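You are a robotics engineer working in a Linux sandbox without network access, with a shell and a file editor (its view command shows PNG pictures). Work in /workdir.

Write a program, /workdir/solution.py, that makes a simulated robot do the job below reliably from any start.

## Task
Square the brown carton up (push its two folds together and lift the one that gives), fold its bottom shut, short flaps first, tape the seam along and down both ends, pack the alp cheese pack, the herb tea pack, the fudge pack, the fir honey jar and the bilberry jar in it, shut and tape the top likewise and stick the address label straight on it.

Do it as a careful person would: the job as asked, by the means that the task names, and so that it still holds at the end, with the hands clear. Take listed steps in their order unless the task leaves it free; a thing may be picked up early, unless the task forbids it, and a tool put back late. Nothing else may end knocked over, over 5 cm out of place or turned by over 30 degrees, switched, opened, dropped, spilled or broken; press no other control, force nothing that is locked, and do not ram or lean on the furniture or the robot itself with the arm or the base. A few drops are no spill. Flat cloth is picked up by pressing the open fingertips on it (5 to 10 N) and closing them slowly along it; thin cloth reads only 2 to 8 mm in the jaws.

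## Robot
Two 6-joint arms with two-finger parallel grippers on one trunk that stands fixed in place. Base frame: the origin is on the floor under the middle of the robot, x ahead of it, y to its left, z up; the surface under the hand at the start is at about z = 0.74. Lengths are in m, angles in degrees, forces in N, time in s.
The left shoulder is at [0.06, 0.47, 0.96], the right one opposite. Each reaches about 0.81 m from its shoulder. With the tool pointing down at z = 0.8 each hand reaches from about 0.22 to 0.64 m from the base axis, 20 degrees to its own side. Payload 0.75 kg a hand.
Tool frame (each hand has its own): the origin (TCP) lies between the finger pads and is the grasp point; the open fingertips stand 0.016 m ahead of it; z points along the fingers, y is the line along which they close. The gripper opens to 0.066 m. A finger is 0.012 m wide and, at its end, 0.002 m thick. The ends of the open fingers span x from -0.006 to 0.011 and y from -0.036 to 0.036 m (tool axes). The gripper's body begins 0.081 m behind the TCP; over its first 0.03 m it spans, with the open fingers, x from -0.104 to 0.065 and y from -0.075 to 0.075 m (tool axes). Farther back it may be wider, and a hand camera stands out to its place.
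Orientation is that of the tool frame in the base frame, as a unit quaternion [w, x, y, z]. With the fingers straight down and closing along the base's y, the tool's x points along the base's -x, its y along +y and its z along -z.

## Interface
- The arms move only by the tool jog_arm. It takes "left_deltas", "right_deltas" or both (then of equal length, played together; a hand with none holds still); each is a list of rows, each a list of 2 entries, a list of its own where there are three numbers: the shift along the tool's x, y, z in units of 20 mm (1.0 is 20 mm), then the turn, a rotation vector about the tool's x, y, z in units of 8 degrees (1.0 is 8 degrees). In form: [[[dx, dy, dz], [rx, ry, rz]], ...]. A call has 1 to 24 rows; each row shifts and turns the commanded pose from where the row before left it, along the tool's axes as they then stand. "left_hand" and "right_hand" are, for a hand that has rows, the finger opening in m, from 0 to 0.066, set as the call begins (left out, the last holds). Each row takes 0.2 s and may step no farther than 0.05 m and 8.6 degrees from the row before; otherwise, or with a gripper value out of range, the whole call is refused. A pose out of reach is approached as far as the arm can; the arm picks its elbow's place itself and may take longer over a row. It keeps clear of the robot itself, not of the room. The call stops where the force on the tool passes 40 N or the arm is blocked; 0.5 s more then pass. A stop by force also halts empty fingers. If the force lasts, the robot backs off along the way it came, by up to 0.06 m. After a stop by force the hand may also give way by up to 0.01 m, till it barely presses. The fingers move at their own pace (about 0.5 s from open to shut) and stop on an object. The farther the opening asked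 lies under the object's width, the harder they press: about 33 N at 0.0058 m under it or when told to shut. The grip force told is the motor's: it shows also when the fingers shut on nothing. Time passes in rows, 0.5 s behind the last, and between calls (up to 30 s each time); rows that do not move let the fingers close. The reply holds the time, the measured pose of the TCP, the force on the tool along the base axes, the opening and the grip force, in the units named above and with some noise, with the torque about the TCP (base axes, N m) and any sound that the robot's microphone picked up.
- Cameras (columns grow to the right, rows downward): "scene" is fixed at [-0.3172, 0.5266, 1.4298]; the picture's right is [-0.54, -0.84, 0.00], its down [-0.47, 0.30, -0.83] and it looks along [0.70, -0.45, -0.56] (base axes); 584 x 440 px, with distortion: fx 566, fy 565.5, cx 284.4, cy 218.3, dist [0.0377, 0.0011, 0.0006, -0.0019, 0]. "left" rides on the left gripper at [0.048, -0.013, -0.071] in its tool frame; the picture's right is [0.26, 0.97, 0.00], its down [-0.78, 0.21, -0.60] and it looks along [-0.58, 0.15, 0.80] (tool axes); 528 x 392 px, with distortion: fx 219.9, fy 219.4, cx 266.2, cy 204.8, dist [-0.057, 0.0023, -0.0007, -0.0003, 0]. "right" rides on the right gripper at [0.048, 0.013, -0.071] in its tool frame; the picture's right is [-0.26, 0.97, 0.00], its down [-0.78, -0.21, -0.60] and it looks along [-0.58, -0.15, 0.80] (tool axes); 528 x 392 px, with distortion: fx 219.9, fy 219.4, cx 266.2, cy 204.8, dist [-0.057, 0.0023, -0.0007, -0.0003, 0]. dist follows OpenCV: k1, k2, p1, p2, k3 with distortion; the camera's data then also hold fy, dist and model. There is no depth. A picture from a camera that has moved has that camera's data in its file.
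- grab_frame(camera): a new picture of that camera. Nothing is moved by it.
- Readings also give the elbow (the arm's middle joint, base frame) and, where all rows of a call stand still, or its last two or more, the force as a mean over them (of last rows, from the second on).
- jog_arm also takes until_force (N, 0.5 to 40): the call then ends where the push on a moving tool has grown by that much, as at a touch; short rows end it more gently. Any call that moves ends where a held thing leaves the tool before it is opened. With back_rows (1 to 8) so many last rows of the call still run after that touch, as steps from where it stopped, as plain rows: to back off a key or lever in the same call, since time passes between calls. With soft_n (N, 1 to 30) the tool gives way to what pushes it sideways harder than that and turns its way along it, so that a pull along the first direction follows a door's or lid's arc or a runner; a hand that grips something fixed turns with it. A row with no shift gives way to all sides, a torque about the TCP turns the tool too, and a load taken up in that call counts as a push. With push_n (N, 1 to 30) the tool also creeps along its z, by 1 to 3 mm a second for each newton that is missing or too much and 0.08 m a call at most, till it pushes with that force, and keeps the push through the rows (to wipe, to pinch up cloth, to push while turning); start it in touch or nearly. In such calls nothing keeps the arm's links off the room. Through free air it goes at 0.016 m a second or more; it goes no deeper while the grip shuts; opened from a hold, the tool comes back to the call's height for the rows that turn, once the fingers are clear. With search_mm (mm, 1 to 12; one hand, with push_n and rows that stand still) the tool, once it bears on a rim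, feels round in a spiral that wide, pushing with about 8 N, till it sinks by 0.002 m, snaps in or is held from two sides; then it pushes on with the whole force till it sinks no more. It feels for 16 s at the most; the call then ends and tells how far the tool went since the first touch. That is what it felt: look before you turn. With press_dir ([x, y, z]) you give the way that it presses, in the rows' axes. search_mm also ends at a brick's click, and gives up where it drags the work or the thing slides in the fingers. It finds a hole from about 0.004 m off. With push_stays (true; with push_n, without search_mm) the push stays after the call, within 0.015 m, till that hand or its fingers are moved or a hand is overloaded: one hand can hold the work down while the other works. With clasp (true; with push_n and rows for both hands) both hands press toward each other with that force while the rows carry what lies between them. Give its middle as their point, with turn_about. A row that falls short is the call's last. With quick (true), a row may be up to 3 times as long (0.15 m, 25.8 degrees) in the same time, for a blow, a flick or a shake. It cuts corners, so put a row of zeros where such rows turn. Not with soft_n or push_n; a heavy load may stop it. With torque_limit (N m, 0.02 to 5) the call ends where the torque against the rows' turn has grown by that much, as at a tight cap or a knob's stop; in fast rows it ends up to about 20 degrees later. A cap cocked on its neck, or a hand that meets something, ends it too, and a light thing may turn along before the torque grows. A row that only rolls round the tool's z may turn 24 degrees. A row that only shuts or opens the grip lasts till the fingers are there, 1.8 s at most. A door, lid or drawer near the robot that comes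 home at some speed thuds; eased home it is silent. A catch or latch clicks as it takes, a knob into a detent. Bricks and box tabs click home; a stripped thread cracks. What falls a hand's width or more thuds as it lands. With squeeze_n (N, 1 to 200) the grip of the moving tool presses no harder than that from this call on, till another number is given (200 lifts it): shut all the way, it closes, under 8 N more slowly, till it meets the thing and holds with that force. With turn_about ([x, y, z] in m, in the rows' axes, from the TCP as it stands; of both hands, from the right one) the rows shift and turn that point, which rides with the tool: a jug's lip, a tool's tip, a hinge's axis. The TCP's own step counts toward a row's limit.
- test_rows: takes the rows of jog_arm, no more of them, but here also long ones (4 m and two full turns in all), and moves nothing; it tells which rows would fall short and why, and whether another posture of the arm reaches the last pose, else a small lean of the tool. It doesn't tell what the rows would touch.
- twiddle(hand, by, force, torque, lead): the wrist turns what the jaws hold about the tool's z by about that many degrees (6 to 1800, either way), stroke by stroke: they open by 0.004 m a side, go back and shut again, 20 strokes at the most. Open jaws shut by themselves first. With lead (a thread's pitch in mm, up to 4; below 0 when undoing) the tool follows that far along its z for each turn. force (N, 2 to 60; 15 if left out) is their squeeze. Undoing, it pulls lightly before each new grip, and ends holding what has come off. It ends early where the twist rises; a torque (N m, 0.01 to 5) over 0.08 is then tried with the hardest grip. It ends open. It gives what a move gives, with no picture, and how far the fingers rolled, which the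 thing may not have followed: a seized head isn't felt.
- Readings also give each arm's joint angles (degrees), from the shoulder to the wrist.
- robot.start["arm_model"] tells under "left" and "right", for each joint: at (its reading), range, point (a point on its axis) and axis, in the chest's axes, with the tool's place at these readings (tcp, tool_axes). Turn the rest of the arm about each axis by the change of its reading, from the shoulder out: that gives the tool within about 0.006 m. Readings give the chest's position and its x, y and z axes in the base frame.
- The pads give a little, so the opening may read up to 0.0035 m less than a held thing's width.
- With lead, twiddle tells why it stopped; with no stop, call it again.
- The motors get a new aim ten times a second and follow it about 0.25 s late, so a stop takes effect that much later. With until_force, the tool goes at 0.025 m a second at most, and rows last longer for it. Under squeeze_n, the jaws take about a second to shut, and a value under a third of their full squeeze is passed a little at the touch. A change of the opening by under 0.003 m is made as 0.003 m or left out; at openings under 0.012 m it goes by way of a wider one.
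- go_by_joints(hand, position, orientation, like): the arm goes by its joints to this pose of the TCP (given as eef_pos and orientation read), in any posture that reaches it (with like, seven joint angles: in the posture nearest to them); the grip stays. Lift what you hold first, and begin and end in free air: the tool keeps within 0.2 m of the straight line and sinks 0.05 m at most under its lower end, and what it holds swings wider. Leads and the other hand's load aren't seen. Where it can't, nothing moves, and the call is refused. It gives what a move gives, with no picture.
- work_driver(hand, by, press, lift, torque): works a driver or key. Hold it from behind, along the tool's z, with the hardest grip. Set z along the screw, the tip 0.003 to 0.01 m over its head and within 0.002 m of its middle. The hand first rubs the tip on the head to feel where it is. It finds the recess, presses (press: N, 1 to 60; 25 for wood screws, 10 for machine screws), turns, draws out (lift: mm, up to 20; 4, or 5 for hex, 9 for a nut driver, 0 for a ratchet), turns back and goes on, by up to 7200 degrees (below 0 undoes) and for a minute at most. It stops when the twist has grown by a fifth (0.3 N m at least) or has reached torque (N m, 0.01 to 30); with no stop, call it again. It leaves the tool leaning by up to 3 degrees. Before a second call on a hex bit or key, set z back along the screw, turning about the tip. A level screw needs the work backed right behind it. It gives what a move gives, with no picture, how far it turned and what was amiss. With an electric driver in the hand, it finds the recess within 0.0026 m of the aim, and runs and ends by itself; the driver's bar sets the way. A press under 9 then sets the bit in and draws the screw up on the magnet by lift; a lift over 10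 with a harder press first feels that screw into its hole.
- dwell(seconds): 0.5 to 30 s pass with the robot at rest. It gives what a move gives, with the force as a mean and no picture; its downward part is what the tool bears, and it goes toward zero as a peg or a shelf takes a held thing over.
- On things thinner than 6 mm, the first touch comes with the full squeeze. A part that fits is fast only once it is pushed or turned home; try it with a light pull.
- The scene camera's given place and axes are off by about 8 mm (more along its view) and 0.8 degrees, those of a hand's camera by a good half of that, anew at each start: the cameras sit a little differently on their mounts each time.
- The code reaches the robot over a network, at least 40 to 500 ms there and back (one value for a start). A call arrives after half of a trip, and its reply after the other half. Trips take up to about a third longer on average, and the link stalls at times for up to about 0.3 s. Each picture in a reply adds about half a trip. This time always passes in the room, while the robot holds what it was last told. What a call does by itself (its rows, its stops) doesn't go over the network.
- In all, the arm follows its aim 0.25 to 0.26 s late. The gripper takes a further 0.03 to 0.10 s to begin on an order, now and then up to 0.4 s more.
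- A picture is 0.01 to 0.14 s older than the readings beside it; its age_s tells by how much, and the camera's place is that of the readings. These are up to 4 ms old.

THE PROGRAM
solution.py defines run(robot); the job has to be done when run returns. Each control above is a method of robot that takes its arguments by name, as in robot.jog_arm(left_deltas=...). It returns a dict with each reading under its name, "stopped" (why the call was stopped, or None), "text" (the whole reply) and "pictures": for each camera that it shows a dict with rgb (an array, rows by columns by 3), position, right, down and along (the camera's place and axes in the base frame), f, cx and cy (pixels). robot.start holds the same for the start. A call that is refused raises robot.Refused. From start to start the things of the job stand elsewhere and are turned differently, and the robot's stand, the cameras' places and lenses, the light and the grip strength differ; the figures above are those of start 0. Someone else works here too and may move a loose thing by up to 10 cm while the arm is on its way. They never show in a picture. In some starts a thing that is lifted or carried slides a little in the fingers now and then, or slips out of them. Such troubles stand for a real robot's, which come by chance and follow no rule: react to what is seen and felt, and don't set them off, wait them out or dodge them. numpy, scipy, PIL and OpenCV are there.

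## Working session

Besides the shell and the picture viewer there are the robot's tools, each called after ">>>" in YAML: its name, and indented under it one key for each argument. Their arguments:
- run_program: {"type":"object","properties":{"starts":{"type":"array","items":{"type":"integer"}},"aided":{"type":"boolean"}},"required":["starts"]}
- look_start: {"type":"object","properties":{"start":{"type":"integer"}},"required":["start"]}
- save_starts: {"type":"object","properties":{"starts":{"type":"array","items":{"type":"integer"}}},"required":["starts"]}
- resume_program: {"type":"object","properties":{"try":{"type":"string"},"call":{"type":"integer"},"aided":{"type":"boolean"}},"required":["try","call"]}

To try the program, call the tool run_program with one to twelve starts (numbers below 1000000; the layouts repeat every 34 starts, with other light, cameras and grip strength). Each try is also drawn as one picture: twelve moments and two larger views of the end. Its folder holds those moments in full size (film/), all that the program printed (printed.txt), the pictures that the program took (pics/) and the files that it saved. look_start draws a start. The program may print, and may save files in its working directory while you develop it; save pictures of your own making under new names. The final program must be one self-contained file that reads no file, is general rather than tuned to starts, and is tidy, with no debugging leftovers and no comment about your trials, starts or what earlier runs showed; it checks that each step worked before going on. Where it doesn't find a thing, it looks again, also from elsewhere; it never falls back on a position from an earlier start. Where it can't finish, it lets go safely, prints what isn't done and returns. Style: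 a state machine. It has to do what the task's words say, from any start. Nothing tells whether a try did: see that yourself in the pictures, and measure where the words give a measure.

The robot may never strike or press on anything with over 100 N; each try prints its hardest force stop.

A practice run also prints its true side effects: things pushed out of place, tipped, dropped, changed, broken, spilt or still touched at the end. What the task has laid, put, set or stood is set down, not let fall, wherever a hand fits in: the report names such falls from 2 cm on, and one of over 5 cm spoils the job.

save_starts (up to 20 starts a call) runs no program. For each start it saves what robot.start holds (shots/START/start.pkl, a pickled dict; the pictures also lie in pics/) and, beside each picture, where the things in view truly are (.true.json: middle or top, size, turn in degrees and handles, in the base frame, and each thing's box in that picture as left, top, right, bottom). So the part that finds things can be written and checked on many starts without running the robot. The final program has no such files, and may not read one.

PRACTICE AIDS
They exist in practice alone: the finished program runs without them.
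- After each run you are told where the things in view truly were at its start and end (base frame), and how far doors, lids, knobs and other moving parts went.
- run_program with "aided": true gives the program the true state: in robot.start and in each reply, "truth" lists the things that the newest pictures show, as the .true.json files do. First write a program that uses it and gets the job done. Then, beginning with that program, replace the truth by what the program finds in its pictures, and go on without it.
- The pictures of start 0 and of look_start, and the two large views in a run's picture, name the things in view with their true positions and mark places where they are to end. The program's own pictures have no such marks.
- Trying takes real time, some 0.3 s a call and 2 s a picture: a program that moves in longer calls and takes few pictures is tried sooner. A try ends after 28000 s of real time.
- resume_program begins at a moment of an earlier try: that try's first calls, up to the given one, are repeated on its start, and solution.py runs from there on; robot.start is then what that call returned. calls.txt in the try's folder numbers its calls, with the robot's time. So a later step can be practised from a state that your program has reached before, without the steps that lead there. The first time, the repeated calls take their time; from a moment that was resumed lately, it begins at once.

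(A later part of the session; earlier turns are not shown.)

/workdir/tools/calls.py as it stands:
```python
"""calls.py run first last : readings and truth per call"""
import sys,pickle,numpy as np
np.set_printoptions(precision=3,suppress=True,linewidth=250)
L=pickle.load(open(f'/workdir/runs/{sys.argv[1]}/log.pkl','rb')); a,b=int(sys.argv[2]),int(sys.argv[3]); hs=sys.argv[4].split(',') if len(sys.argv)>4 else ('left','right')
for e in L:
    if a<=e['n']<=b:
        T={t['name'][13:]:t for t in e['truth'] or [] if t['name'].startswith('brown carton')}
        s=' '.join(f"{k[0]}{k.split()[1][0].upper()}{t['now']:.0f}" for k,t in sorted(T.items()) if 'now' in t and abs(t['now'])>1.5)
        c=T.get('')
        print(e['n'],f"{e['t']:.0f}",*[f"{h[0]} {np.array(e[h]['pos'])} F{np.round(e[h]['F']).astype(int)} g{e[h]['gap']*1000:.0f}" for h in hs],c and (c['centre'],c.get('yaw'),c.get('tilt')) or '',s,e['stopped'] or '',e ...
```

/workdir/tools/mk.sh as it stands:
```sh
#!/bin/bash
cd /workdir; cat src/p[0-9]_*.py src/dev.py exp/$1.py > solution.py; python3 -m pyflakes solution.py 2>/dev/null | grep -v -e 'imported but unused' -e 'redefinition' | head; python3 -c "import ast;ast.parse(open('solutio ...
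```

```bash
cd /workdir; sed -n 2250,2258p runs/077_start10/solution.py; python3 tools/calls.py 077_start10 592 598 left,right; python3 tools/calls.py 077_start17 61 76 left,right
```

```text
            return {arm: arm.mirror * force * diagonal(stage[0]) for arm in self.arms}

        chosen = self.choose_pair(*map(ranking, self.arms), (OPEN, OPEN), lambda left, right: abs(left[0] - right[0]) / 50)
        starts = {arm: way[0] for arm, way in hands(stages[:1], 0.02).items()}
        self.approach(starts, dict.fromkeys(starts, OPEN), {arm: -0.04 * start[:3, 2] for arm, start in starts.items()},
                      self.confirm_carton)
        body.move(hands(stages[:1]), rows=8, rest=2, push=squeeze(stages[0], CLASP))
        for leg in legs:
            slack = sum((arm.where - arm.target)[:3, 3] @ unit(arm.push) for arm in self.arms)
594 972 l [0.257 0.13  0.845] F[1 0 2] g66 r [ 0.45  -0.196  0.853] F[-2 -1 -1] g66 ([0.378, 0.048, 0.797], -22.0, 90) bB90 bT51 bW92 fB90 fT49 lT89 lW88 rT89 rW88  
595 973 l [0.257 0.13  0.845] F[0 0 2] g66 r [ 0.45  -0.194  0.856] F[ 4  1 -3] g66 ([0.378, 0.048, 0.797], -22.0, 90) bB90 bT51 bW92 fB90 fT49 lT89 lW88 rT89 rW88  
596 974 l [0.269 0.096 0.824] F[-1  1  2] g66 r [ 0.438 -0.163  0.834] F[0 0 2] g66 ([0.378, 0.048, 0.797], -22.0, 90) bB90 bT51 bW92 fB90 fT49 lT89 lW88 rT89 rW88  
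597 977 l [0.275 0.074 0.828] F[-2  4  4] g66 r [ 0.433 -0.154  0.834] F[-1 -2  0] g66 ([0.38, 0.04, 0.797], -21.0, 90) bB90 bT50 bW91 fB90 fT49 lT88 lW89 rT88 rW89 stopped in row 10 (left hand): the force on the tool passed its limit at 40 N (the readings are from after the stop); the commanded pose is now the measured one 
598 979 l [0.275 0.074 0.828] F[-1  4  2] g66 r [ 0.433 -0.154  0.834] F[ 0 -1  1] g66 ([0.38, 0.04, 0.797], -21.0, 90) bB90 bT50 bW91 fB90 fT49 lT88 lW89 rT88 rW89  
61 111 l [0.333 0.163 0.755] F[-2  2  3] g0 r [ 0.478 -0.22   0.762] F[-3 -3  2] g66 ([0.402, 0.043, 0.742], -69.0, 0) bW178 lW2  
62 112 l [0.334 0.162 0.754] F[-4  6 10] g0 r [ 0.479 -0.22   0.762] F[-6 -4  8] g66 ([0.402, 0.043, 0.742], -69.0, 0) bW178 lW2  
63 114 l [0.334 0.162 0.754] F[-9 13 18] g0 r [ 0.479 -0.22   0.762] F[-8 -6 12] g66 ([0.402, 0.043, 0.742], -69.0, 0) bW178 lW2  
64 115 l [0.334 0.162 0.754] F[ 2 -1 -2] g0 r [ 0.479 -0.22   0.762] F[ 0 -1  3] g65 ([0.402, 0.043, 0.742], -69.0, 0) bW178 lW2  
65 117 l [0.33  0.168 0.754] F[ 2 -4  0] g0 r [ 0.48  -0.225  0.77 ] F[ 6  3 -2] g66 ([0.402, 0.043, 0.742], -69.0, 0) bW178 lW2  
66 118 l [0.331 0.167 0.754] F[-8 11 17] g0 r [ 0.48  -0.222  0.77 ] F[0 0 1] g66 ([0.402, 0.043, 0.742], -69.0, 0) bW178 lW2  
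67 120 l [0.33  0.169 0.755] F[ 4 -4 -1] g0 r [ 0.481 -0.223  0.77 ] F[-1  0  0] g66 ([0.402, 0.043, 0.742], -69.0, 0) bW178 lW2  
68 121 l [0.331 0.167 0.754] F[-8  9 12] g0 r [ 0.48 -0.22  0.77] F[-3 -2  0] g66 ([0.402, 0.043, 0.742], -69.0, 0) bW178 lW2  
69 123 l [0.333 0.165 0.754] F[-6 10 12] g0 r [ 0.482 -0.215  0.773] F[-2 -1  0] g66 ([0.402, 0.043, 0.742], -69.0, 0) bW178 lW2  
70 125 l [0.337 0.158 0.755] F[-4  8  8] g0 r [ 0.481 -0.208  0.774] F[-4 -3  2] g66 ([0.402, 0.043, 0.742], -69.0, 0) bW178 lW2  
71 126 l [0.337 0.154 0.755] F[-6 12  2] g0 r [ 0.482 -0.209  0.773] F[ 1 -9  2] g66 ([0.402, 0.041, 0.742], -68.0, 0) bW178 lW2  
72 128 l [0.338 0.152 0.755] F[-6 13  2] g0 r [ 0.483 -0.211  0.783] F[10 -9 -2] g66 ([0.404, 0.039, 0.745], -68.0, 1) bW178 lW2  
73 130 l [0.339 0.149 0.756] F[-11  20   2] g0 r [ 0.484 -0.214  0.783] F[  8 -17  -2] g66 ([0.405, 0.036, 0.746], -68.0, 1) bW178 lW2  
74 132 l [0.34  0.149 0.756] F[-7 14  1] g0 r [ 0.48  -0.212  0.81 ] F[  4 -14  -1] g66 ([0.405, 0.035, 0.743], -69.0, 0) bW166 lW14  
75 133 l [0.34  0.149 0.757] F[-1  2  3] g0 r [ 0.48  -0.204  0.848] F[ 2 -2  2] g66 ([0.405, 0.036, 0.749], -68.0, 3) bW161 lW19 stopped in row 5 (left hand): the force on the tool passed its limit at 40 N (the readings are from after the stop); the commanded pose is now the measured one 
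76 135 l [0.34  0.149 0.757] F[-2  1  2] g0 r [ 0.48  -0.204  0.848] F[ 1 -2  1] g66 ([0.405, 0.036, 0.749], -68.0, 3) bW162 lW18  
```

```bash
cd /workdir; cat tools/dryall.sh | head -12; J=0 bash tools/dryall.sh 18 19 24 25 26 28 29 30 31 32 33 2>&1 | tail -14; bash tools/mk.sh j; wc solution.py
```

```text
#!/bin/bash
cd /workdir; export OMP_NUM_THREADS=1 OPENBLAS_NUM_THREADS=1; L=${@:-$(seq 0 33)}
echo $L | tr ' ' '\n' | xargs -P2 -n3 python3 tools/dry.py 2>&1 | sort -n > tmp/dry.txt; cat tmp/dry.txt
18 37s drag[ 6 -1  0.] (35,-5,155 c0.0 s0.0 g0.0) (37,-2,155 c0.0 s0.0 g0.0)
19 37s mgun8.9/-8 (40,-8,150 c0.1 s0.6 g0.1) (42,-4,150 c0.0 s0.0 g0.0) rgun8.9/-8 (65, 35, 0) slide tgun1.2/8
24 30s drag[2 0 0.] mgun3.0/0 (35,-5,155 c0.0 s0.0 g0.0) (37,-2,155 c0.0 s0.0 g0.0)
25 33s mgun2.8/-0 (35,-4,155 c0.0 s0.0 g0.0) (37,-1,155 c0.1 s0.0 g0.0)
26 33s (35,-5,155 c0.0 s0.0 g0.0) (37,-2,155 c0.0 s0.0 g0.0)
28 37s drag[10  0 -8.] mgun2.8/-8 (35,-3,155 c0.0 s0.0 g0.0) (37,-1,155 c0.1 s0.0 g0.0) rgun0.0/-8
29 35s drag[4 1 0.] mgun2.8/-8 (35,-5,155 c0.0 s0.0 g0.0) (37,-2,155 c0.0 s0.0 g0.0) rgun0.0/-8
30 43s aside:alp  aside:herb drag[ 6  1 -8.] mgun2.8/-8 (35,-5,155 c0.0 s0.0 g0.0) (37,-2,155 c0.0 s0.0 g0.0)
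31 42s aside:fudg drag[ 2 -3  8.] mgun5.0/-8 (37,-6,150 c0.0 s0.0 g0.0) (38,-2,155 c0.0 s0.0 g0.0)
32 44s drag[-2 -2 16.] mgun5.7/-0 (35,-5,155 c0.0 s0.0 g0.0) (37,-2,155 c0.0 s0.0 g0.0)
33 40s drag[8 0 8.] (35,-4,155 c0.0 s0.0 g0.0) (37,-2,155 c0.0 s0.0 g0.0)
  2876  18217 153755 solution.py
```

>>> run_program:
  starts: [25,26,28,29,30,31,32,33,2,5,8,9]
  aided: true

```text
start 25: the program ran to its end; ended at 1511 s after 792 calls; force stops 1, the hardest at 40 N; side effects: none; picture: runs/078_start25/film.png
truly, at the start (base frame, m): brown carton middle [0.439, 0.139, 0.742], turned -94.0 degrees; alp cheese pack middle [0.292, 0.405, 0.761], turned -165.0 degrees; brown carton inside top [0.39, 0.142, 0.828], turned -94.0 degrees; herb tea pack middle [0.345, 0.486, 0.762], turned -6.0 degrees; fudge pack middle [0.453, 0.552, 0.756], turned -63.0 degrees; fir honey jar middle [0.568, 0.396, 0.764], turned 117.0 degrees; bilberry jar middle [0.547, 0.307, 0.764], turned 28.0 degrees; address label middle [0.393, -0.4, 0.815], turned -90.0 degrees; label feeder middle [0.419, -0.4, 0.777], turned -90.0 degrees; brown carton left bottom flap middle [0.347, 0.18, 0.749], turned to 0.0 degrees (shut 90.0, open 0.0); red tape gun middle [0.432, -0.243, 0.769], turned 5.0 degrees; brown carton left wall middle [0.441, 0.174, 0.749], turned to 2.0 degrees (shut 90.0, open 0.0); brown carton front bottom flap middle [0.341, 0.145, 0.742], turned to 0.0 degrees (shut 90.0, open 0.0); brown carton left top flap middle [0.536, 0.168, 0.749], turned to 0.0 degrees (shut 90.0, open 0.0)
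truly, at the end (base frame, m): brown carton middle [0.383, 0.052, 0.797], turned -23.0 degrees; address label middle [0.337, -0.066, 0.855], turned 65.0 degrees; label feeder middle [0.419, -0.4, 0.777], turned -90.0 degrees; red tape gun middle [0.441, -0.251, 0.769], turned 6.0 degrees; brown carton back wall middle [0.319, -0.11, 0.797], turned to 91.7 degrees (shut 90.0, open 0.0); brown carton back top flap middle [0.336, -0.07, 0.853], turned to 90.2 degrees (shut 90.0, open 0.0); brown carton right top flap middle [0.423, -0.061, 0.849], turned to 89.9 degrees (shut 90.0, open 0.0); brown carton right wall middle [0.463, -0.077, 0.797], turned to 88.3 degrees (shut 90.0, open 0.0); brown carton front top flap middle [0.366, 0.012, 0.853], turned to 90.1 degrees (shut 90.0, open 0.0); brown carton left top flap middle [0.279, 0.003, 0.849], turned to 89.9 degrees (shut 90.0, open 0.0)
truly, parts that move: brown carton left bottom flap turns from 90 (shut) to 0 (open) degrees: 0 at the start, 0 to 147.8 on the way, 89.7 at the end; brown carton left wall turns from 90 (shut) to 0 (open) degrees: 2 at the start, 2 to 135 on the way, 88.3 at the end; brown carton front bottom flap turns from 90 (shut) to 0 (open) degrees: 0 at the start, 0 to 90.5 on the way, 90 at the end; brown carton left top flap turns from 90 (shut) to 0 (open) degrees: 0 at the start, -87.2 to 127 on the way, 89.9 at the end; brown carton front top flap turns from 90 (shut) to 0 (open) degrees: 0 at the start, -82.7 to 90.3 on the way, 90.1 at the end; brown carton right bottom flap turns from 90 (shut) to 0 (open) degrees: -0 at the start, -0 to 153.6 on the way, 89.7 at the end; brown carton back bottom flap turns from 90 (shut) to 0 (open) degrees: 0 at the start, -2.6 to 90.5 on the way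, 90 at the end; brown carton back wall turns from 90 (shut) to 0 (open) degrees: 178 at the start, 45 to 178 on the way, 91.7 at the end

start 26: the program ran to its end; ended at 1266 s after 756 calls; force stops 0; side effects: none; picture: runs/078_start26/film.png
truly, at the start (base frame, m): brown carton middle [0.44, 0.028, 0.742], turned -87.0 degrees; alp cheese pack middle [0.337, 0.386, 0.761], turned 1.0 degrees; brown carton inside top [0.39, 0.026, 0.828], turned -87.0 degrees; herb tea pack middle [0.452, 0.402, 0.762], turned -158.0 degrees; fudge pack middle [0.454, 0.253, 0.756], turned 106.0 degrees; fir honey jar middle [0.558, 0.224, 0.764], turned 50.0 degrees; bilberry jar middle [0.329, 0.291, 0.764], turned -17.0 degrees; address label middle [0.396, -0.58, 0.815], turned -114.0 degrees; brown carton front bottom flap middle [0.341, 0.024, 0.742], turned to 0.0 degrees (shut 90.0, open 0.0); brown carton back bottom flap middle [0.349, -0.146, 0.752], turned to 0.0 degrees (shut 90.0, open 0.0); brown carton left bottom flap middle [0.344, 0.059, 0.749], turned to 0.0 degrees (shut 90.0, open 0.0); brown carton back wall middle [0.447, -0.141, 0.752], turned to 178.0 degrees (shut 90.0, open 0.0); brown carton left wall middle [0.438, 0.063, 0.749], turned to 2.0 degrees (shut 90.0, open 0.0); brown carton right bottom flap middle [0.354, -0.181, 0.745], turned to -0.0 degrees (shut 90.0, open 0.0); brown carton right wall middle [0.449, -0.177, 0.745], turned to 2.0 degrees (shut 90.0, open 0.0); brown carton front top flap middle [0.539, 0.033, 0.742], turned to 0.0 degrees (shut 90.0, open 0.0)
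truly, at the end (base frame, m): brown carton middle [0.392, 0.049, 0.797], turned -25.0 degrees; address label middle [0.345, -0.068, 0.855], turned 64.0 degrees; red tape gun middle [0.48, -0.376, 0.769], turned -4.0 degrees; label feeder middle [0.419, -0.59, 0.777], turned -113.0 degrees; brown carton back top flap middle [0.339, -0.07, 0.853], turned to 90.2 degrees (shut 90.0, open 0.0); brown carton back wall middle [0.321, -0.109, 0.797], turned to 90.9 degrees (shut 90.0, open 0.0); brown carton right top flap middle [0.428, -0.064, 0.849], turned to 90.0 degrees (shut 90.0, open 0.0); brown carton right wall middle [0.467, -0.082, 0.797], turned to 89.1 degrees (shut 90.0, open 0.0); brown carton front top flap middle [0.374, 0.01, 0.853], turned to 90.2 degrees (shut 90.0, open 0.0); brown carton left top flap middle [0.286, 0.004, 0.849], turned to 90.0 degrees (shut 90.0, open 0.0); brown carton back bottom flap middle [0.339, -0.07, 0.742], turned to 90.0 degrees (shut 90.0, open 0.0)
truly, parts that move: brown carton front bottom flap turns from 90 (shut) to 0 (open) degrees: 0 at the start, -0.7 to 90.3 on the way, 90 at the end; brown carton back bottom flap turns from 90 (shut) to 0 (open) degrees: 0 at the start, -2.6 to 90.3 on the way, 90 at the end; brown carton left bottom flap turns from 90 (shut) to 0 (open) degrees: 0 at the start, 0 to 148.2 on the way, 89.7 at the end; brown carton back wall turns from 90 (shut) to 0 (open) degrees: 178 at the start, 45 to 178 on the way, 90.9 at the end; brown carton left wall turns from 90 (shut) to 0 (open) degrees: 2 at the start, 2 to 135 on the way, 89.1 at the end; brown carton right bottom flap turns from 90 (shut) to 0 (open) degrees: -0 at the start, -0 to 148.6 on the way, 89.7 at the end; brown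 carton right wall turns from 90 (shut) to 0 (open) degrees: 2 at the start, 2 to 135 on the way, 89.1 at the end; brown carton front top flap turns from 90 (shut) to 0 (open) degrees: 0 at the start, -85.6 to 90.3 on the way, 90.2 at the end

start 28: the program ran to its end; ended at 1333 s after 813 calls; force stops 0; side effects: none; picture: runs/078_start28/film.png
truly, at the start (base frame, m): brown carton middle [0.319, 0.145, 0.742], turned -77.0 degrees; alp cheese pack middle [0.241, 0.441, 0.761], turned -57.0 degrees; brown carton inside top [0.271, 0.134, 0.828], turned -77.0 degrees; herb tea pack middle [0.343, 0.351, 0.762], turned 94.0 degrees; fudge pack middle [0.527, 0.327, 0.756], turned -37.0 degrees; fir honey jar middle [0.378, 0.475, 0.764], turned 175.0 degrees; bilberry jar middle [0.47, 0.528, 0.764], turned 154.0 degrees; address label middle [0.358, -0.372, 0.815], turned -88.0 degrees; brown carton back bottom flap middle [0.261, -0.042, 0.752], turned to 0.0 degrees (shut 90.0, open 0.0); brown carton back wall middle [0.357, -0.02, 0.752], turned to 178.0 degrees (shut 90.0, open 0.0); brown carton front bottom flap middle [0.223, 0.123, 0.742], turned to 0.0 degrees (shut 90.0, open 0.0); brown carton left bottom flap middle [0.219, 0.159, 0.749], turned to 0.0 degrees (shut 90.0, open 0.0); brown carton left wall middle [0.311, 0.18, 0.749], turned to 2.0 degrees (shut 90.0, open 0.0); brown carton back top flap middle [0.453, 0.002, 0.752], turned to 0.0 degrees (shut 90.0, open 0.0); brown carton front top flap middle [0.415, 0.167, 0.742], turned to 0.0 degrees (shut 90.0, open 0.0); brown carton left top flap middle [0.404, 0.201, 0.749], turned to 0.0 degrees (shut 90.0, open 0.0)
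truly, at the end (base frame, m): brown carton middle [0.386, 0.078, 0.797], turned -18.0 degrees; address label middle [0.348, -0.042, 0.855], turned 71.0 degrees; label feeder middle [0.382, -0.379, 0.777], turned -89.0 degrees; red tape gun middle [0.445, -0.212, 0.769], turned 5.0 degrees; brown carton back wall middle [0.334, -0.088, 0.797], turned to 91.0 degrees (shut 90.0, open 0.0); brown carton back top flap middle [0.348, -0.047, 0.853], turned to 90.3 degrees (shut 90.0, open 0.0); brown carton front top flap middle [0.372, 0.037, 0.853], turned to 90.2 degrees (shut 90.0, open 0.0); brown carton left top flap middle [0.286, 0.021, 0.849], turned to 90.0 degrees (shut 90.0, open 0.0); brown carton right top flap middle [0.435, -0.03, 0.849], turned to 90.0 degrees (shut 90.0, open 0.0); brown carton left wall middle [0.244, 0.034, 0.797], turned to 89.0 degrees (shut 90.0, open 0.0)
truly, parts that move: brown carton back bottom flap turns from 90 (shut) to 0 (open) degrees: 0 at the start, -2.6 to 90.3 on the way, 90 at the end; brown carton back wall turns from 90 (shut) to 0 (open) degrees: 178 at the start, 45 to 178 on the way, 91 at the end; brown carton front bottom flap turns from 90 (shut) to 0 (open) degrees: 0 at the start, 0 to 90.3 on the way, 90 at the end; brown carton left bottom flap turns from 90 (shut) to 0 (open) degrees: 0 at the start, 0 to 148 on the way, 89.7 at the end; brown carton left wall turns from 90 (shut) to 0 (open) degrees: 2 at the start, 2 to 135 on the way, 89 at the end; brown carton back top flap turns from 90 (shut) to 0 (open) degrees: 0 at the start, -86 to 90.3 on the way, 90.3 at the end; brown carton front top flap turns from 90 (shut) to 0 (open) degrees: 0 at the start, -85.3 to 90.3 on the way, 90.2 at the end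; brown carton left top flap turns from 90 (shut) to 0 (open) degrees: 0 at the start, -87 to 127 on the way, 90 at the end

start 29: the program ran to its end; ended at 1417 s after 769 calls; force stops 0; side effects: none; picture: runs/078_start29/film.png
truly, at the start (base frame, m): brown carton middle [0.468, -0.015, 0.742], turned -90.0 degrees; alp cheese pack middle [0.37, 0.239, 0.761], turned 99.0 degrees; brown carton inside top [0.418, -0.015, 0.828], turned -90.0 degrees; herb tea pack middle [0.453, 0.2, 0.762], turned -87.0 degrees; fudge pack middle [0.569, 0.336, 0.756], turned -73.0 degrees; fir honey jar middle [0.422, 0.397, 0.764], turned -142.0 degrees; bilberry jar middle [0.623, 0.208, 0.764], turned -100.0 degrees; address label middle [0.443, -0.55, 0.815], turned -90.0 degrees; brown carton front bottom flap middle [0.369, -0.015, 0.742], turned to 0.0 degrees (shut 90.0, open 0.0); brown carton left bottom flap middle [0.373, 0.02, 0.749], turned to 0.0 degrees (shut 90.0, open 0.0); brown carton back bottom flap middle [0.369, -0.185, 0.752], turned to 0.0 degrees (shut 90.0, open 0.0); brown carton left wall middle [0.468, 0.02, 0.749], turned to 2.0 degrees (shut 90.0, open 0.0); brown carton back wall middle [0.468, -0.185, 0.752], turned to 178.0 degrees (shut 90.0, open 0.0); brown carton left top flap middle [0.563, 0.02, 0.749], turned to 0.0 degrees (shut 90.0, open 0.0); brown carton front top flap middle [0.567, -0.015, 0.742], turned to 0.0 degrees (shut 90.0, open 0.0); brown carton back top flap middle [0.567, -0.185, 0.752], turned to 0.0 degrees (shut 90.0, open 0.0)
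truly, at the end (base frame, m): brown carton middle [0.395, 0.06, 0.797], turned -26.0 degrees; address label middle [0.341, -0.055, 0.855], turned 64.0 degrees; red tape gun middle [0.502, -0.395, 0.769], turned -6.0 degrees; label feeder middle [0.47, -0.551, 0.777], turned -89.0 degrees; brown carton back wall middle [0.32, -0.097, 0.797], turned to 89.9 degrees (shut 90.0, open 0.0); brown carton back top flap middle [0.338, -0.058, 0.853], turned to 90.2 degrees (shut 90.0, open 0.0); brown carton right top flap middle [0.428, -0.052, 0.849], turned to 89.9 degrees (shut 90.0, open 0.0); brown carton right wall middle [0.467, -0.071, 0.797], turned to 90.1 degrees (shut 90.0, open 0.0); brown carton front top flap middle [0.377, 0.021, 0.853], turned to 90.2 degrees (shut 90.0, open 0.0); brown carton left top flap middle [0.286, 0.015, 0.849], turned to 89.9 degrees (shut 90.0, open 0.0); brown carton left wall middle [0.248, 0.034, 0.797], turned to 90.1 degrees (shut 90.0, open 0.0)
truly, parts that move: brown carton front bottom flap turns from 90 (shut) to 0 (open) degrees: 0 at the start, -0.1 to 90.3 on the way, 90 at the end; brown carton left bottom flap turns from 90 (shut) to 0 (open) degrees: 0 at the start, 0 to 148.2 on the way, 89.7 at the end; brown carton back bottom flap turns from 90 (shut) to 0 (open) degrees: 0 at the start, -2.5 to 90.3 on the way, 90 at the end; brown carton left wall turns from 90 (shut) to 0 (open) degrees: 2 at the start, 2 to 135 on the way, 90.1 at the end; brown carton back wall turns from 90 (shut) to 0 (open) degrees: 178 at the start, 45 to 178 on the way, 89.9 at the end; brown carton left top flap turns from 90 (shut) to 0 (open) degrees: 0 at the start, -84.6 to 124.4 on the way, 89.9 at the end; brown carton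 front top flap turns from 90 (shut) to 0 (open) degrees: 0 at the start, -82.9 to 90.3 on the way, 90.2 at the end; brown carton back top flap turns from 90 (shut) to 0 (open) degrees: 0 at the start, -84.7 to 90.3 on the way, 90.2 at the end

start 30: the program ran to its end; ended at 1522 s after 789 calls; force stops 0; side effects: none; picture: runs/078_start30/film.png
truly, at the start (base frame, m): brown carton middle [0.368, 0.035, 0.742], turned -90.0 degrees; alp cheese pack middle [0.235, 0.228, 0.761], turned -38.0 degrees; brown carton inside top [0.318, 0.035, 0.828], turned -90.0 degrees; herb tea pack middle [0.355, 0.232, 0.762], turned 34.0 degrees; fudge pack middle [0.521, 0.301, 0.756], turned 38.0 degrees; fir honey jar middle [0.318, 0.436, 0.764], turned -114.0 degrees; bilberry jar middle [0.416, 0.421, 0.764], turned 85.0 degrees; address label middle [0.343, -0.5, 0.815], turned -90.0 degrees; brown carton left wall middle [0.368, 0.07, 0.749], turned to 2.0 degrees (shut 90.0, open 0.0); brown carton front bottom flap middle [0.269, 0.035, 0.742], turned to 0.0 degrees (shut 90.0, open 0.0); brown carton left bottom flap middle [0.273, 0.07, 0.749], turned to 0.0 degrees (shut 90.0, open 0.0); brown carton front top flap middle [0.467, 0.035, 0.742], turned to 0.0 degrees (shut 90.0, open 0.0); brown carton left top flap middle [0.463, 0.07, 0.749], turned to 0.0 degrees (shut 90.0, open 0.0); brown carton back wall middle [0.368, -0.135, 0.752], turned to 178.0 degrees (shut 90.0, open 0.0); brown carton back bottom flap middle [0.269, -0.135, 0.752], turned to 0.0 degrees (shut 90.0, open 0.0); brown carton back top flap middle [0.467, -0.135, 0.752], turned to 0.0 degrees (shut 90.0, open 0.0)
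truly, at the end (base frame, m): brown carton middle [0.413, 0.057, 0.797], turned -27.0 degrees; address label middle [0.354, -0.057, 0.855], turned 63.0 degrees; label feeder middle [0.369, -0.5, 0.777], turned -90.0 degrees; red tape gun middle [0.394, -0.343, 0.769], turned 3.0 degrees; brown carton back wall middle [0.333, -0.098, 0.797], turned to 90.1 degrees (shut 90.0, open 0.0); brown carton back top flap middle [0.353, -0.059, 0.853], turned to 90.2 degrees (shut 90.0, open 0.0); brown carton right top flap middle [0.443, -0.056, 0.849], turned to 89.9 degrees (shut 90.0, open 0.0); brown carton left top flap middle [0.303, 0.016, 0.849], turned to 89.9 degrees (shut 90.0, open 0.0); brown carton front top flap middle [0.393, 0.019, 0.853], turned to 90.1 degrees (shut 90.0, open 0.0); brown carton right wall middle [0.481, -0.076, 0.797], turned to 89.9 degrees (shut 90.0, open 0.0); brown carton left wall middle [0.264, 0.035, 0.797], turned to 89.9 degrees (shut 90.0, open 0.0)
truly, parts that move: brown carton left wall turns from 90 (shut) to 0 (open) degrees: 2 at the start, 2 to 135 on the way, 89.9 at the end; brown carton front bottom flap turns from 90 (shut) to 0 (open) degrees: 0 at the start, 0 to 90.3 on the way, 90 at the end; brown carton left bottom flap turns from 90 (shut) to 0 (open) degrees: 0 at the start, 0 to 145.6 on the way, 89.7 at the end; brown carton front top flap turns from 90 (shut) to 0 (open) degrees: 0 at the start, -81 to 90.3 on the way, 90.1 at the end; brown carton left top flap turns from 90 (shut) to 0 (open) degrees: 0 at the start, -84.9 to 125.1 on the way, 89.9 at the end; brown carton back wall turns from 90 (shut) to 0 (open) degrees: 178 at the start, 45 to 178 on the way, 90.1 at the end; brown carton back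 bottom flap turns from 90 (shut) to 0 (open) degrees: 0 at the start, -2.5 to 90.3 on the way, 90 at the end; brown carton back top flap turns from 90 (shut) to 0 (open) degrees: 0 at the start, -85.6 to 90.3 on the way, 90.2 at the end

start 31: the program ran to its end; ended at 1516 s after 866 calls; force stops 0; side effects: none; picture: runs/078_start31/film.png
truly, at the start (base frame, m): brown carton middle [0.447, -0.023, 0.742], turned -98.0 degrees; alp cheese pack middle [0.582, 0.325, 0.761], turned -116.0 degrees; brown carton inside top [0.398, -0.016, 0.828], turned -98.0 degrees; herb tea pack middle [0.454, 0.194, 0.762], turned 124.0 degrees; fudge pack middle [0.653, 0.135, 0.756], turned -7.0 degrees; fir honey jar middle [0.434, 0.41, 0.764], turned -169.0 degrees; bilberry jar middle [0.4, 0.32, 0.764], turned -57.0 degrees; address label middle [0.563, -0.563, 0.815], turned -80.0 degrees; brown carton left bottom flap middle [0.358, 0.025, 0.749], turned to 0.0 degrees (shut 90.0, open 0.0); brown carton front bottom flap middle [0.349, -0.01, 0.742], turned to 0.0 degrees (shut 90.0, open 0.0); brown carton back bottom flap middle [0.326, -0.178, 0.752], turned to 0.0 degrees (shut 90.0, open 0.0); brown carton left wall middle [0.452, 0.012, 0.749], turned to 2.0 degrees (shut 90.0, open 0.0); brown carton right bottom flap middle [0.325, -0.213, 0.745], turned to -0.0 degrees (shut 90.0, open 0.0); brown carton back wall middle [0.424, -0.192, 0.752], turned to 178.0 degrees (shut 90.0, open 0.0); brown carton right wall middle [0.419, -0.227, 0.745], turned to 2.0 degrees (shut 90.0, open 0.0); brown carton left top flap middle [0.546, -0.001, 0.749], turned to 0.0 degrees (shut 90.0, open 0.0)
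truly, at the end (base frame, m): brown carton middle [0.395, 0.055, 0.797], turned -23.0 degrees; address label middle [0.346, -0.063, 0.855], turned 67.0 degrees; red tape gun middle [0.518, -0.396, 0.769], turned -5.0 degrees; brown carton back wall middle [0.329, -0.106, 0.797], turned to 90.9 degrees (shut 90.0, open 0.0); brown carton back top flap middle [0.346, -0.066, 0.853], turned to 90.2 degrees (shut 90.0, open 0.0); brown carton right top flap middle [0.434, -0.057, 0.849], turned to 89.9 degrees (shut 90.0, open 0.0); label feeder middle [0.589, -0.559, 0.777], turned -80.0 degrees; brown carton front top flap middle [0.378, 0.015, 0.853], turned to 90.2 degrees (shut 90.0, open 0.0); brown carton left top flap middle [0.29, 0.006, 0.849], turned to 89.9 degrees (shut 90.0, open 0.0); brown carton right wall middle [0.474, -0.074, 0.797], turned to 89.1 degrees (shut 90.0, open 0.0); brown carton back bottom flap middle [0.346, -0.066, 0.742], turned to 90.0 degrees (shut 90.0, open 0.0)
truly, parts that move: brown carton left bottom flap turns from 90 (shut) to 0 (open) degrees: 0 at the start, 0 to 139.1 on the way, 89.8 at the end; brown carton front bottom flap turns from 90 (shut) to 0 (open) degrees: 0 at the start, -1.5 to 90.3 on the way, 90 at the end; brown carton back bottom flap turns from 90 (shut) to 0 (open) degrees: 0 at the start, -2.6 to 90.3 on the way, 90 at the end; brown carton left wall turns from 90 (shut) to 0 (open) degrees: 2 at the start, 2 to 135 on the way, 89.1 at the end; brown carton right bottom flap turns from 90 (shut) to 0 (open) degrees: -0 at the start, -0 to 147.3 on the way, 89.7 at the end; brown carton back wall turns from 90 (shut) to 0 (open) degrees: 178 at the start, 45 to 178 on the way, 90.9 at the end; brown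 carton right wall turns from 90 (shut) to 0 (open) degrees: 2 at the start, 2 to 135 on the way, 89.1 at the end; brown carton left top flap turns from 90 (shut) to 0 (open) degrees: 0 at the start, -85.8 to 127 on the way, 89.9 at the end

start 32: the program ran to its end; ended at 366 s after 213 calls; force stops 1, the hardest at 40 N; side effects: w carton front bottom is still touched; picture: runs/078_start32/film.png
truly, at the start (base frame, m): brown carton middle [0.468, 0.135, 0.742], turned -90.0 degrees; alp cheese pack middle [0.335, 0.383, 0.761], turned 75.0 degrees; brown carton inside top [0.418, 0.135, 0.828], turned -90.0 degrees; herb tea pack middle [0.421, 0.339, 0.762], turned -91.0 degrees; fudge pack middle [0.627, 0.37, 0.756], turned -62.0 degrees; fir honey jar middle [0.37, 0.483, 0.764], turned 115.0 degrees; bilberry jar middle [0.523, 0.304, 0.764], turned 91.0 degrees; address label middle [0.443, -0.4, 0.815], turned -90.0 degrees; brown carton back bottom flap middle [0.369, -0.035, 0.752], turned to 0.0 degrees (shut 90.0, open 0.0); brown carton back wall middle [0.468, -0.035, 0.752], turned to 178.0 degrees (shut 90.0, open 0.0); brown carton front bottom flap middle [0.369, 0.135, 0.742], turned to 0.0 degrees (shut 90.0, open 0.0); brown carton left bottom flap middle [0.373, 0.17, 0.749], turned to 0.0 degrees (shut 90.0, open 0.0); brown carton back top flap middle [0.567, -0.035, 0.752], turned to 0.0 degrees (shut 90.0, open 0.0); brown carton left wall middle [0.468, 0.17, 0.749], turned to 2.0 degrees (shut 90.0, open 0.0); red tape gun middle [0.482, -0.243, 0.769], turned 5.0 degrees; brown carton front top flap middle [0.567, 0.135, 0.742], turned to 0.0 degrees (shut 90.0, open 0.0)
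truly, at the end (base frame, m): brown carton middle [0.291, -0.081, 0.788], turned -54.0 degrees; alp cheese pack middle [0.335, 0.383, 0.761], turned 75.0 degrees; herb tea pack middle [0.421, 0.341, 0.762], turned -92.0 degrees; fudge pack middle [0.627, 0.37, 0.756], turned -62.0 degrees; fir honey jar middle [0.37, 0.483, 0.764], turned 115.0 degrees; bilberry jar middle [0.523, 0.304, 0.764], turned 91.0 degrees; address label middle [0.441, -0.407, 0.815], turned -87.0 degrees; brown carton back bottom flap middle [0.257, -0.184, 0.953], turned to 3.6 degrees (shut 90.0, open 0.0); brown carton right bottom flap middle [0.311, -0.199, 0.847], turned to 80.6 degrees (shut 90.0, open 0.0); brown carton back wall middle [0.336, -0.125, 0.949], turned to 91.5 degrees (shut 90.0, open 0.0); label feeder middle [0.467, -0.406, 0.777], turned -87.0 degrees; brown carton right wall middle [0.381, -0.196, 0.828], turned to 88.5 degrees (shut 90.0, open 0.0); brown carton back top flap middle [0.415, -0.065, 0.943], turned to 1.1 degrees (shut 90.0, open 0.0); brown carton right top flap middle [0.456, -0.139, 0.822], turned to -0.0 degrees (shut 90.0, open 0.0); brown carton front bottom flap middle [0.218, -0.143, 0.808], turned to 21.0 degrees (shut 90.0, open 0.0); red tape gun middle [0.52, -0.279, 0.769], turned 6.0 degrees
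truly, parts that move: brown carton back bottom flap turns from 90 (shut) to 0 (open) degrees: 0 at the start, -2.6 to 15.7 on the way, 3.6 at the end; brown carton back wall turns from 90 (shut) to 0 (open) degrees: 178 at the start, 45 to 178 on the way, 91.5 at the end; brown carton front bottom flap turns from 90 (shut) to 0 (open) degrees: 0 at the start, -0.5 to 41.5 on the way, 21 at the end; brown carton left bottom flap turns from 90 (shut) to 0 (open) degrees: 0 at the start, 0 to 147.8 on the way, 86.8 at the end; brown carton back top flap turns from 90 (shut) to 0 (open) degrees: 0 at the start, 0 to 1.2 on the way, 1.1 at the end; brown carton left wall turns from 90 (shut) to 0 (open) degrees: 2 at the start, 2 to 135 on the way, 88.5 at the end; brown carton front top flap turns from 90 (shut) to 0 (open) degrees: 0 at the start, -0.6 to 1.3 on the way, 1.3 at the end; brown carton left top flap turns from 90 (shut) to 0 (open) degrees: 0 at the start, 0 to 0 on the way, 0 at the end

start 33: the program ran to its end; ended at 332 s after 205 calls; force stops 1, the hardest at 40 N; side effects: w carton front bottom is still touched; picture: runs/078_start33/film.png
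truly, at the start (base frame, m): brown carton middle [0.396, 0.096, 0.742], turned -115.0 degrees; alp cheese pack middle [0.239, 0.306, 0.761], turned 168.0 degrees; brown carton inside top [0.352, 0.117, 0.828], turned -115.0 degrees; herb tea pack middle [0.355, 0.356, 0.762], turned -75.0 degrees; fudge pack middle [0.318, 0.494, 0.756], turned 28.0 degrees; fir honey jar middle [0.508, 0.38, 0.764], turned 174.0 degrees; bilberry jar middle [0.458, 0.291, 0.764], turned 101.0 degrees; address label middle [0.316, -0.456, 0.815], turned -94.0 degrees; brown carton back wall middle [0.325, -0.058, 0.752], turned to 178.0 degrees (shut 90.0, open 0.0); brown carton back bottom flap middle [0.235, -0.016, 0.752], turned to 0.0 degrees (shut 90.0, open 0.0); brown carton back top flap middle [0.414, -0.1, 0.752], turned to 0.0 degrees (shut 90.0, open 0.0); brown carton left wall middle [0.411, 0.128, 0.749], turned to 2.0 degrees (shut 90.0, open 0.0); brown carton front bottom flap middle [0.307, 0.138, 0.742], turned to 0.0 degrees (shut 90.0, open 0.0); brown carton front top flap middle [0.486, 0.054, 0.742], turned to 0.0 degrees (shut 90.0, open 0.0); brown carton left bottom flap middle [0.325, 0.168, 0.749], turned to 0.0 degrees (shut 90.0, open 0.0); brown carton left top flap middle [0.497, 0.087, 0.749], turned to 0.0 degrees (shut 90.0, open 0.0)
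truly, at the end (base frame, m): brown carton middle [0.287, -0.047, 0.791], turned -54.0 degrees; alp cheese pack middle [0.239, 0.306, 0.761], turned 168.0 degrees; herb tea pack middle [0.355, 0.356, 0.762], turned -75.0 degrees; fudge pack middle [0.318, 0.494, 0.756], turned 28.0 degrees; fir honey jar middle [0.508, 0.38, 0.764], turned 174.0 degrees; bilberry jar middle [0.458, 0.291, 0.764], turned 101.0 degrees; address label middle [0.316, -0.456, 0.815], turned -94.0 degrees; label feeder middle [0.342, -0.458, 0.777], turned -94.0 degrees; brown carton back bottom flap middle [0.258, -0.139, 0.961], turned to 6.6 degrees (shut 90.0, open 0.0); brown carton right bottom flap middle [0.31, -0.16, 0.856], turned to 80.4 degrees (shut 90.0, open 0.0); brown carton right wall middle [0.38, -0.157, 0.836], turned to 88.7 degrees (shut 90.0, open 0.0); red tape gun middle [0.441, -0.288, 0.769], turned 2.0 degrees; brown carton back wall middle [0.337, -0.079, 0.954], turned to 91.3 degrees (shut 90.0, open 0.0); brown carton left top flap middle [0.318, 0.089, 0.899], turned to -0.0 degrees (shut 90.0, open 0.0); brown carton front bottom flap middle [0.214, -0.108, 0.813], turned to 15.7 degrees (shut 90.0, open 0.0); brown carton right top flap middle [0.454, -0.099, 0.825], turned to 0.0 degrees (shut 90.0, open 0.0)
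truly, parts that move: brown carton back wall turns from 90 (shut) to 0 (open) degrees: 178 at the start, 45 to 178 on the way, 91.3 at the end; brown carton back bottom flap turns from 90 (shut) to 0 (open) degrees: 0 at the start, -2.5 to 20.6 on the way, 6.6 at the end; brown carton back top flap turns from 90 (shut) to 0 (open) degrees: 0 at the start, 0 to 1.4 on the way, 1.3 at the end; brown carton left wall turns from 90 (shut) to 0 (open) degrees: 2 at the start, 2 to 135 on the way, 88.7 at the end; brown carton front bottom flap turns from 90 (shut) to 0 (open) degrees: 0 at the start, 0 to 32.8 on the way, 15.7 at the end; brown carton front top flap turns from 90 (shut) to 0 (open) degrees: 0 at the start, -1.7 to 1.3 on the way, 1.3 at the end; brown carton left bottom flap turns from 90 (shut) to 0 (open) degrees: 0 at the start, 0 to 146.3 on the way, 85.2 at the end; brown carton left top flap turns from 90 (shut) to 0 (open) degrees: 0 at the start, 0 to 0 on the way, -0 at the end

start 2: the program ran to its end; ended at 309 s after 189 calls; force stops 0; side effects: none; picture: runs/078_start2/film.png
truly, at the start (base frame, m): brown carton middle [0.389, 0.124, 0.742], turned -79.0 degrees; alp cheese pack middle [0.398, 0.362, 0.761], turned 173.0 degrees; brown carton inside top [0.341, 0.114, 0.828], turned -79.0 degrees; herb tea pack middle [0.555, 0.295, 0.762], turned -92.0 degrees; fudge pack middle [0.553, 0.457, 0.756], turned 79.0 degrees; fir honey jar middle [0.378, 0.507, 0.764], turned -87.0 degrees; bilberry jar middle [0.674, 0.411, 0.764], turned -126.0 degrees; address label middle [0.377, -0.448, 0.815], turned -59.0 degrees; brown carton back bottom flap middle [0.325, -0.062, 0.752], turned to 0.0 degrees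 (shut 90.0, open 0.0); brown carton back wall middle [0.422, -0.043, 0.752], turned to 178.0 degrees (shut 90.0, open 0.0); brown carton front bottom flap middle [0.292, 0.105, 0.742], turned to 0.0 degrees (shut 90.0, open 0.0); brown carton left bottom flap middle [0.29, 0.14, 0.749], turned to 0.0 degrees (shut 90.0, open 0.0); brown carton back top flap middle [0.519, -0.024, 0.752], turned to 0.0 degrees (shut 90.0, open 0.0); brown carton left wall middle [0.383, 0.158, 0.749], turned to 2.0 degrees (shut 90.0, open 0.0); brown carton front top flap middle [0.486, 0.142, 0.742], turned to 0.0 degrees (shut 90.0, open 0.0); brown carton left top flap middle [0.476, 0.176, 0.749], turned to 0.0 degrees (shut 90.0, open 0.0)
truly, at the end (base frame, m): brown carton middle [0.339, -0.136, 0.881], turned -24.0 degrees; alp cheese pack middle [0.398, 0.362, 0.761], turned 173.0 degrees; brown carton inside top [0.375, -0.057, 0.931], turned -24.0 degrees; herb tea pack middle [0.555, 0.295, 0.762], turned -92.0 degrees; fudge pack middle [0.553, 0.457, 0.756], turned 79.0 degrees; fir honey jar middle [0.378, 0.507, 0.764], turned -87.0 degrees; bilberry jar middle [0.674, 0.411, 0.764], turned -126.0 degrees; address label middle [0.377, -0.448, 0.815], turned -59.0 degrees; brown carton front bottom flap middle [0.339, -0.136, 0.98], turned to 0.0 degrees (shut 90.0, open 0.0); label feeder middle [0.399, -0.434, 0.777], turned -59.0 degrees; brown carton right bottom flap middle [0.501, -0.116, 0.976], turned to -0.1 degrees (shut 90.0, open 0.0); red tape gun middle [0.459, -0.269, 0.769], turned 5.0 degrees; brown carton front top flap middle [0.34, -0.135, 0.783], turned to 1.4 degrees (shut 90.0, open 0.0); brown carton right wall middle [0.501, -0.116, 0.881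], turned to 78.5 degrees (shut 90.0, open 0.0); brown carton left bottom flap middle [0.278, -0.014, 0.976], turned to -0.8 degrees (shut 90.0, open 0.0); brown carton back bottom flap middle [0.441, 0.006, 0.98], turned to -1.3 degrees (shut 90.0, open 0.0)
truly, parts that move: brown carton back bottom flap turns from 90 (shut) to 0 (open) degrees: 0 at the start, -2.5 to 0 on the way, -1.3 at the end; brown carton back wall turns from 90 (shut) to 0 (open) degrees: 178 at the start, 45 to 178 on the way, 101.5 at the end; brown carton front bottom flap turns from 90 (shut) to 0 (open) degrees: 0 at the start, 0 to 0 on the way, 0 at the end; brown carton left bottom flap turns from 90 (shut) to 0 (open) degrees: 0 at the start, -0.8 to 0 on the way, -0.8 at the end; brown carton back top flap turns from 90 (shut) to 0 (open) degrees: 0 at the start, -1 to 0 on the way, -1 at the end; brown carton left wall turns from 90 (shut) to 0 (open) degrees: 2 at the start, 2 to 135 on the way, 78.5 at the end; brown carton front top flap turns from 90 (shut) to 0 (open) degrees: 0 at the start, 0 to 1.4 on the way, 1.4 at the end; brown carton left top flap turns from 90 (shut) to 0 (open) degrees: 0 at the start, 0 to 0.1 on the way, 0.1 at the end

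start 5: the program ran to its end; ended at 1378 s after 760 calls; force stops 0; side effects: none; picture: runs/078_start5/film.png
truly, at the start (base frame, m): brown carton middle [0.368, 0.135, 0.742], turned -90.0 degrees; alp cheese pack middle [0.296, 0.422, 0.761], turned -92.0 degrees; brown carton inside top [0.318, 0.135, 0.828], turned -90.0 degrees; herb tea pack middle [0.541, 0.388, 0.762], turned -117.0 degrees; fudge pack middle [0.36, 0.332, 0.756], turned -168.0 degrees; fir honey jar middle [0.348, 0.546, 0.764], turned -177.0 degrees; bilberry jar middle [0.218, 0.499, 0.764], turned -15.0 degrees; address label middle [0.343, -0.4, 0.815], turned -90.0 degrees; brown carton back wall middle [0.368, -0.035, 0.752], turned to 178.0 degrees (shut 90.0, open 0.0); brown carton back bottom flap middle [0.269, -0.035, 0.752], turned to 0.0 degrees (shut 90.0, open 0.0); brown carton back top flap middle [0.467, -0.035, 0.752], turned to 0.0 degrees (shut 90.0, open 0.0); brown carton front bottom flap middle [0.269, 0.135, 0.742], turned to 0.0 degrees (shut 90.0, open 0.0); brown carton left wall middle [0.368, 0.17, 0.749], turned to 2.0 degrees (shut 90.0, open 0.0); brown carton left bottom flap middle [0.273, 0.17, 0.749], turned to 0.0 degrees (shut 90.0, open 0.0); brown carton front top flap middle [0.467, 0.135, 0.742], turned to 0.0 degrees (shut 90.0, open 0.0); brown carton left top flap middle [0.463, 0.17, 0.749], turned to 0.0 degrees (shut 90.0, open 0.0)
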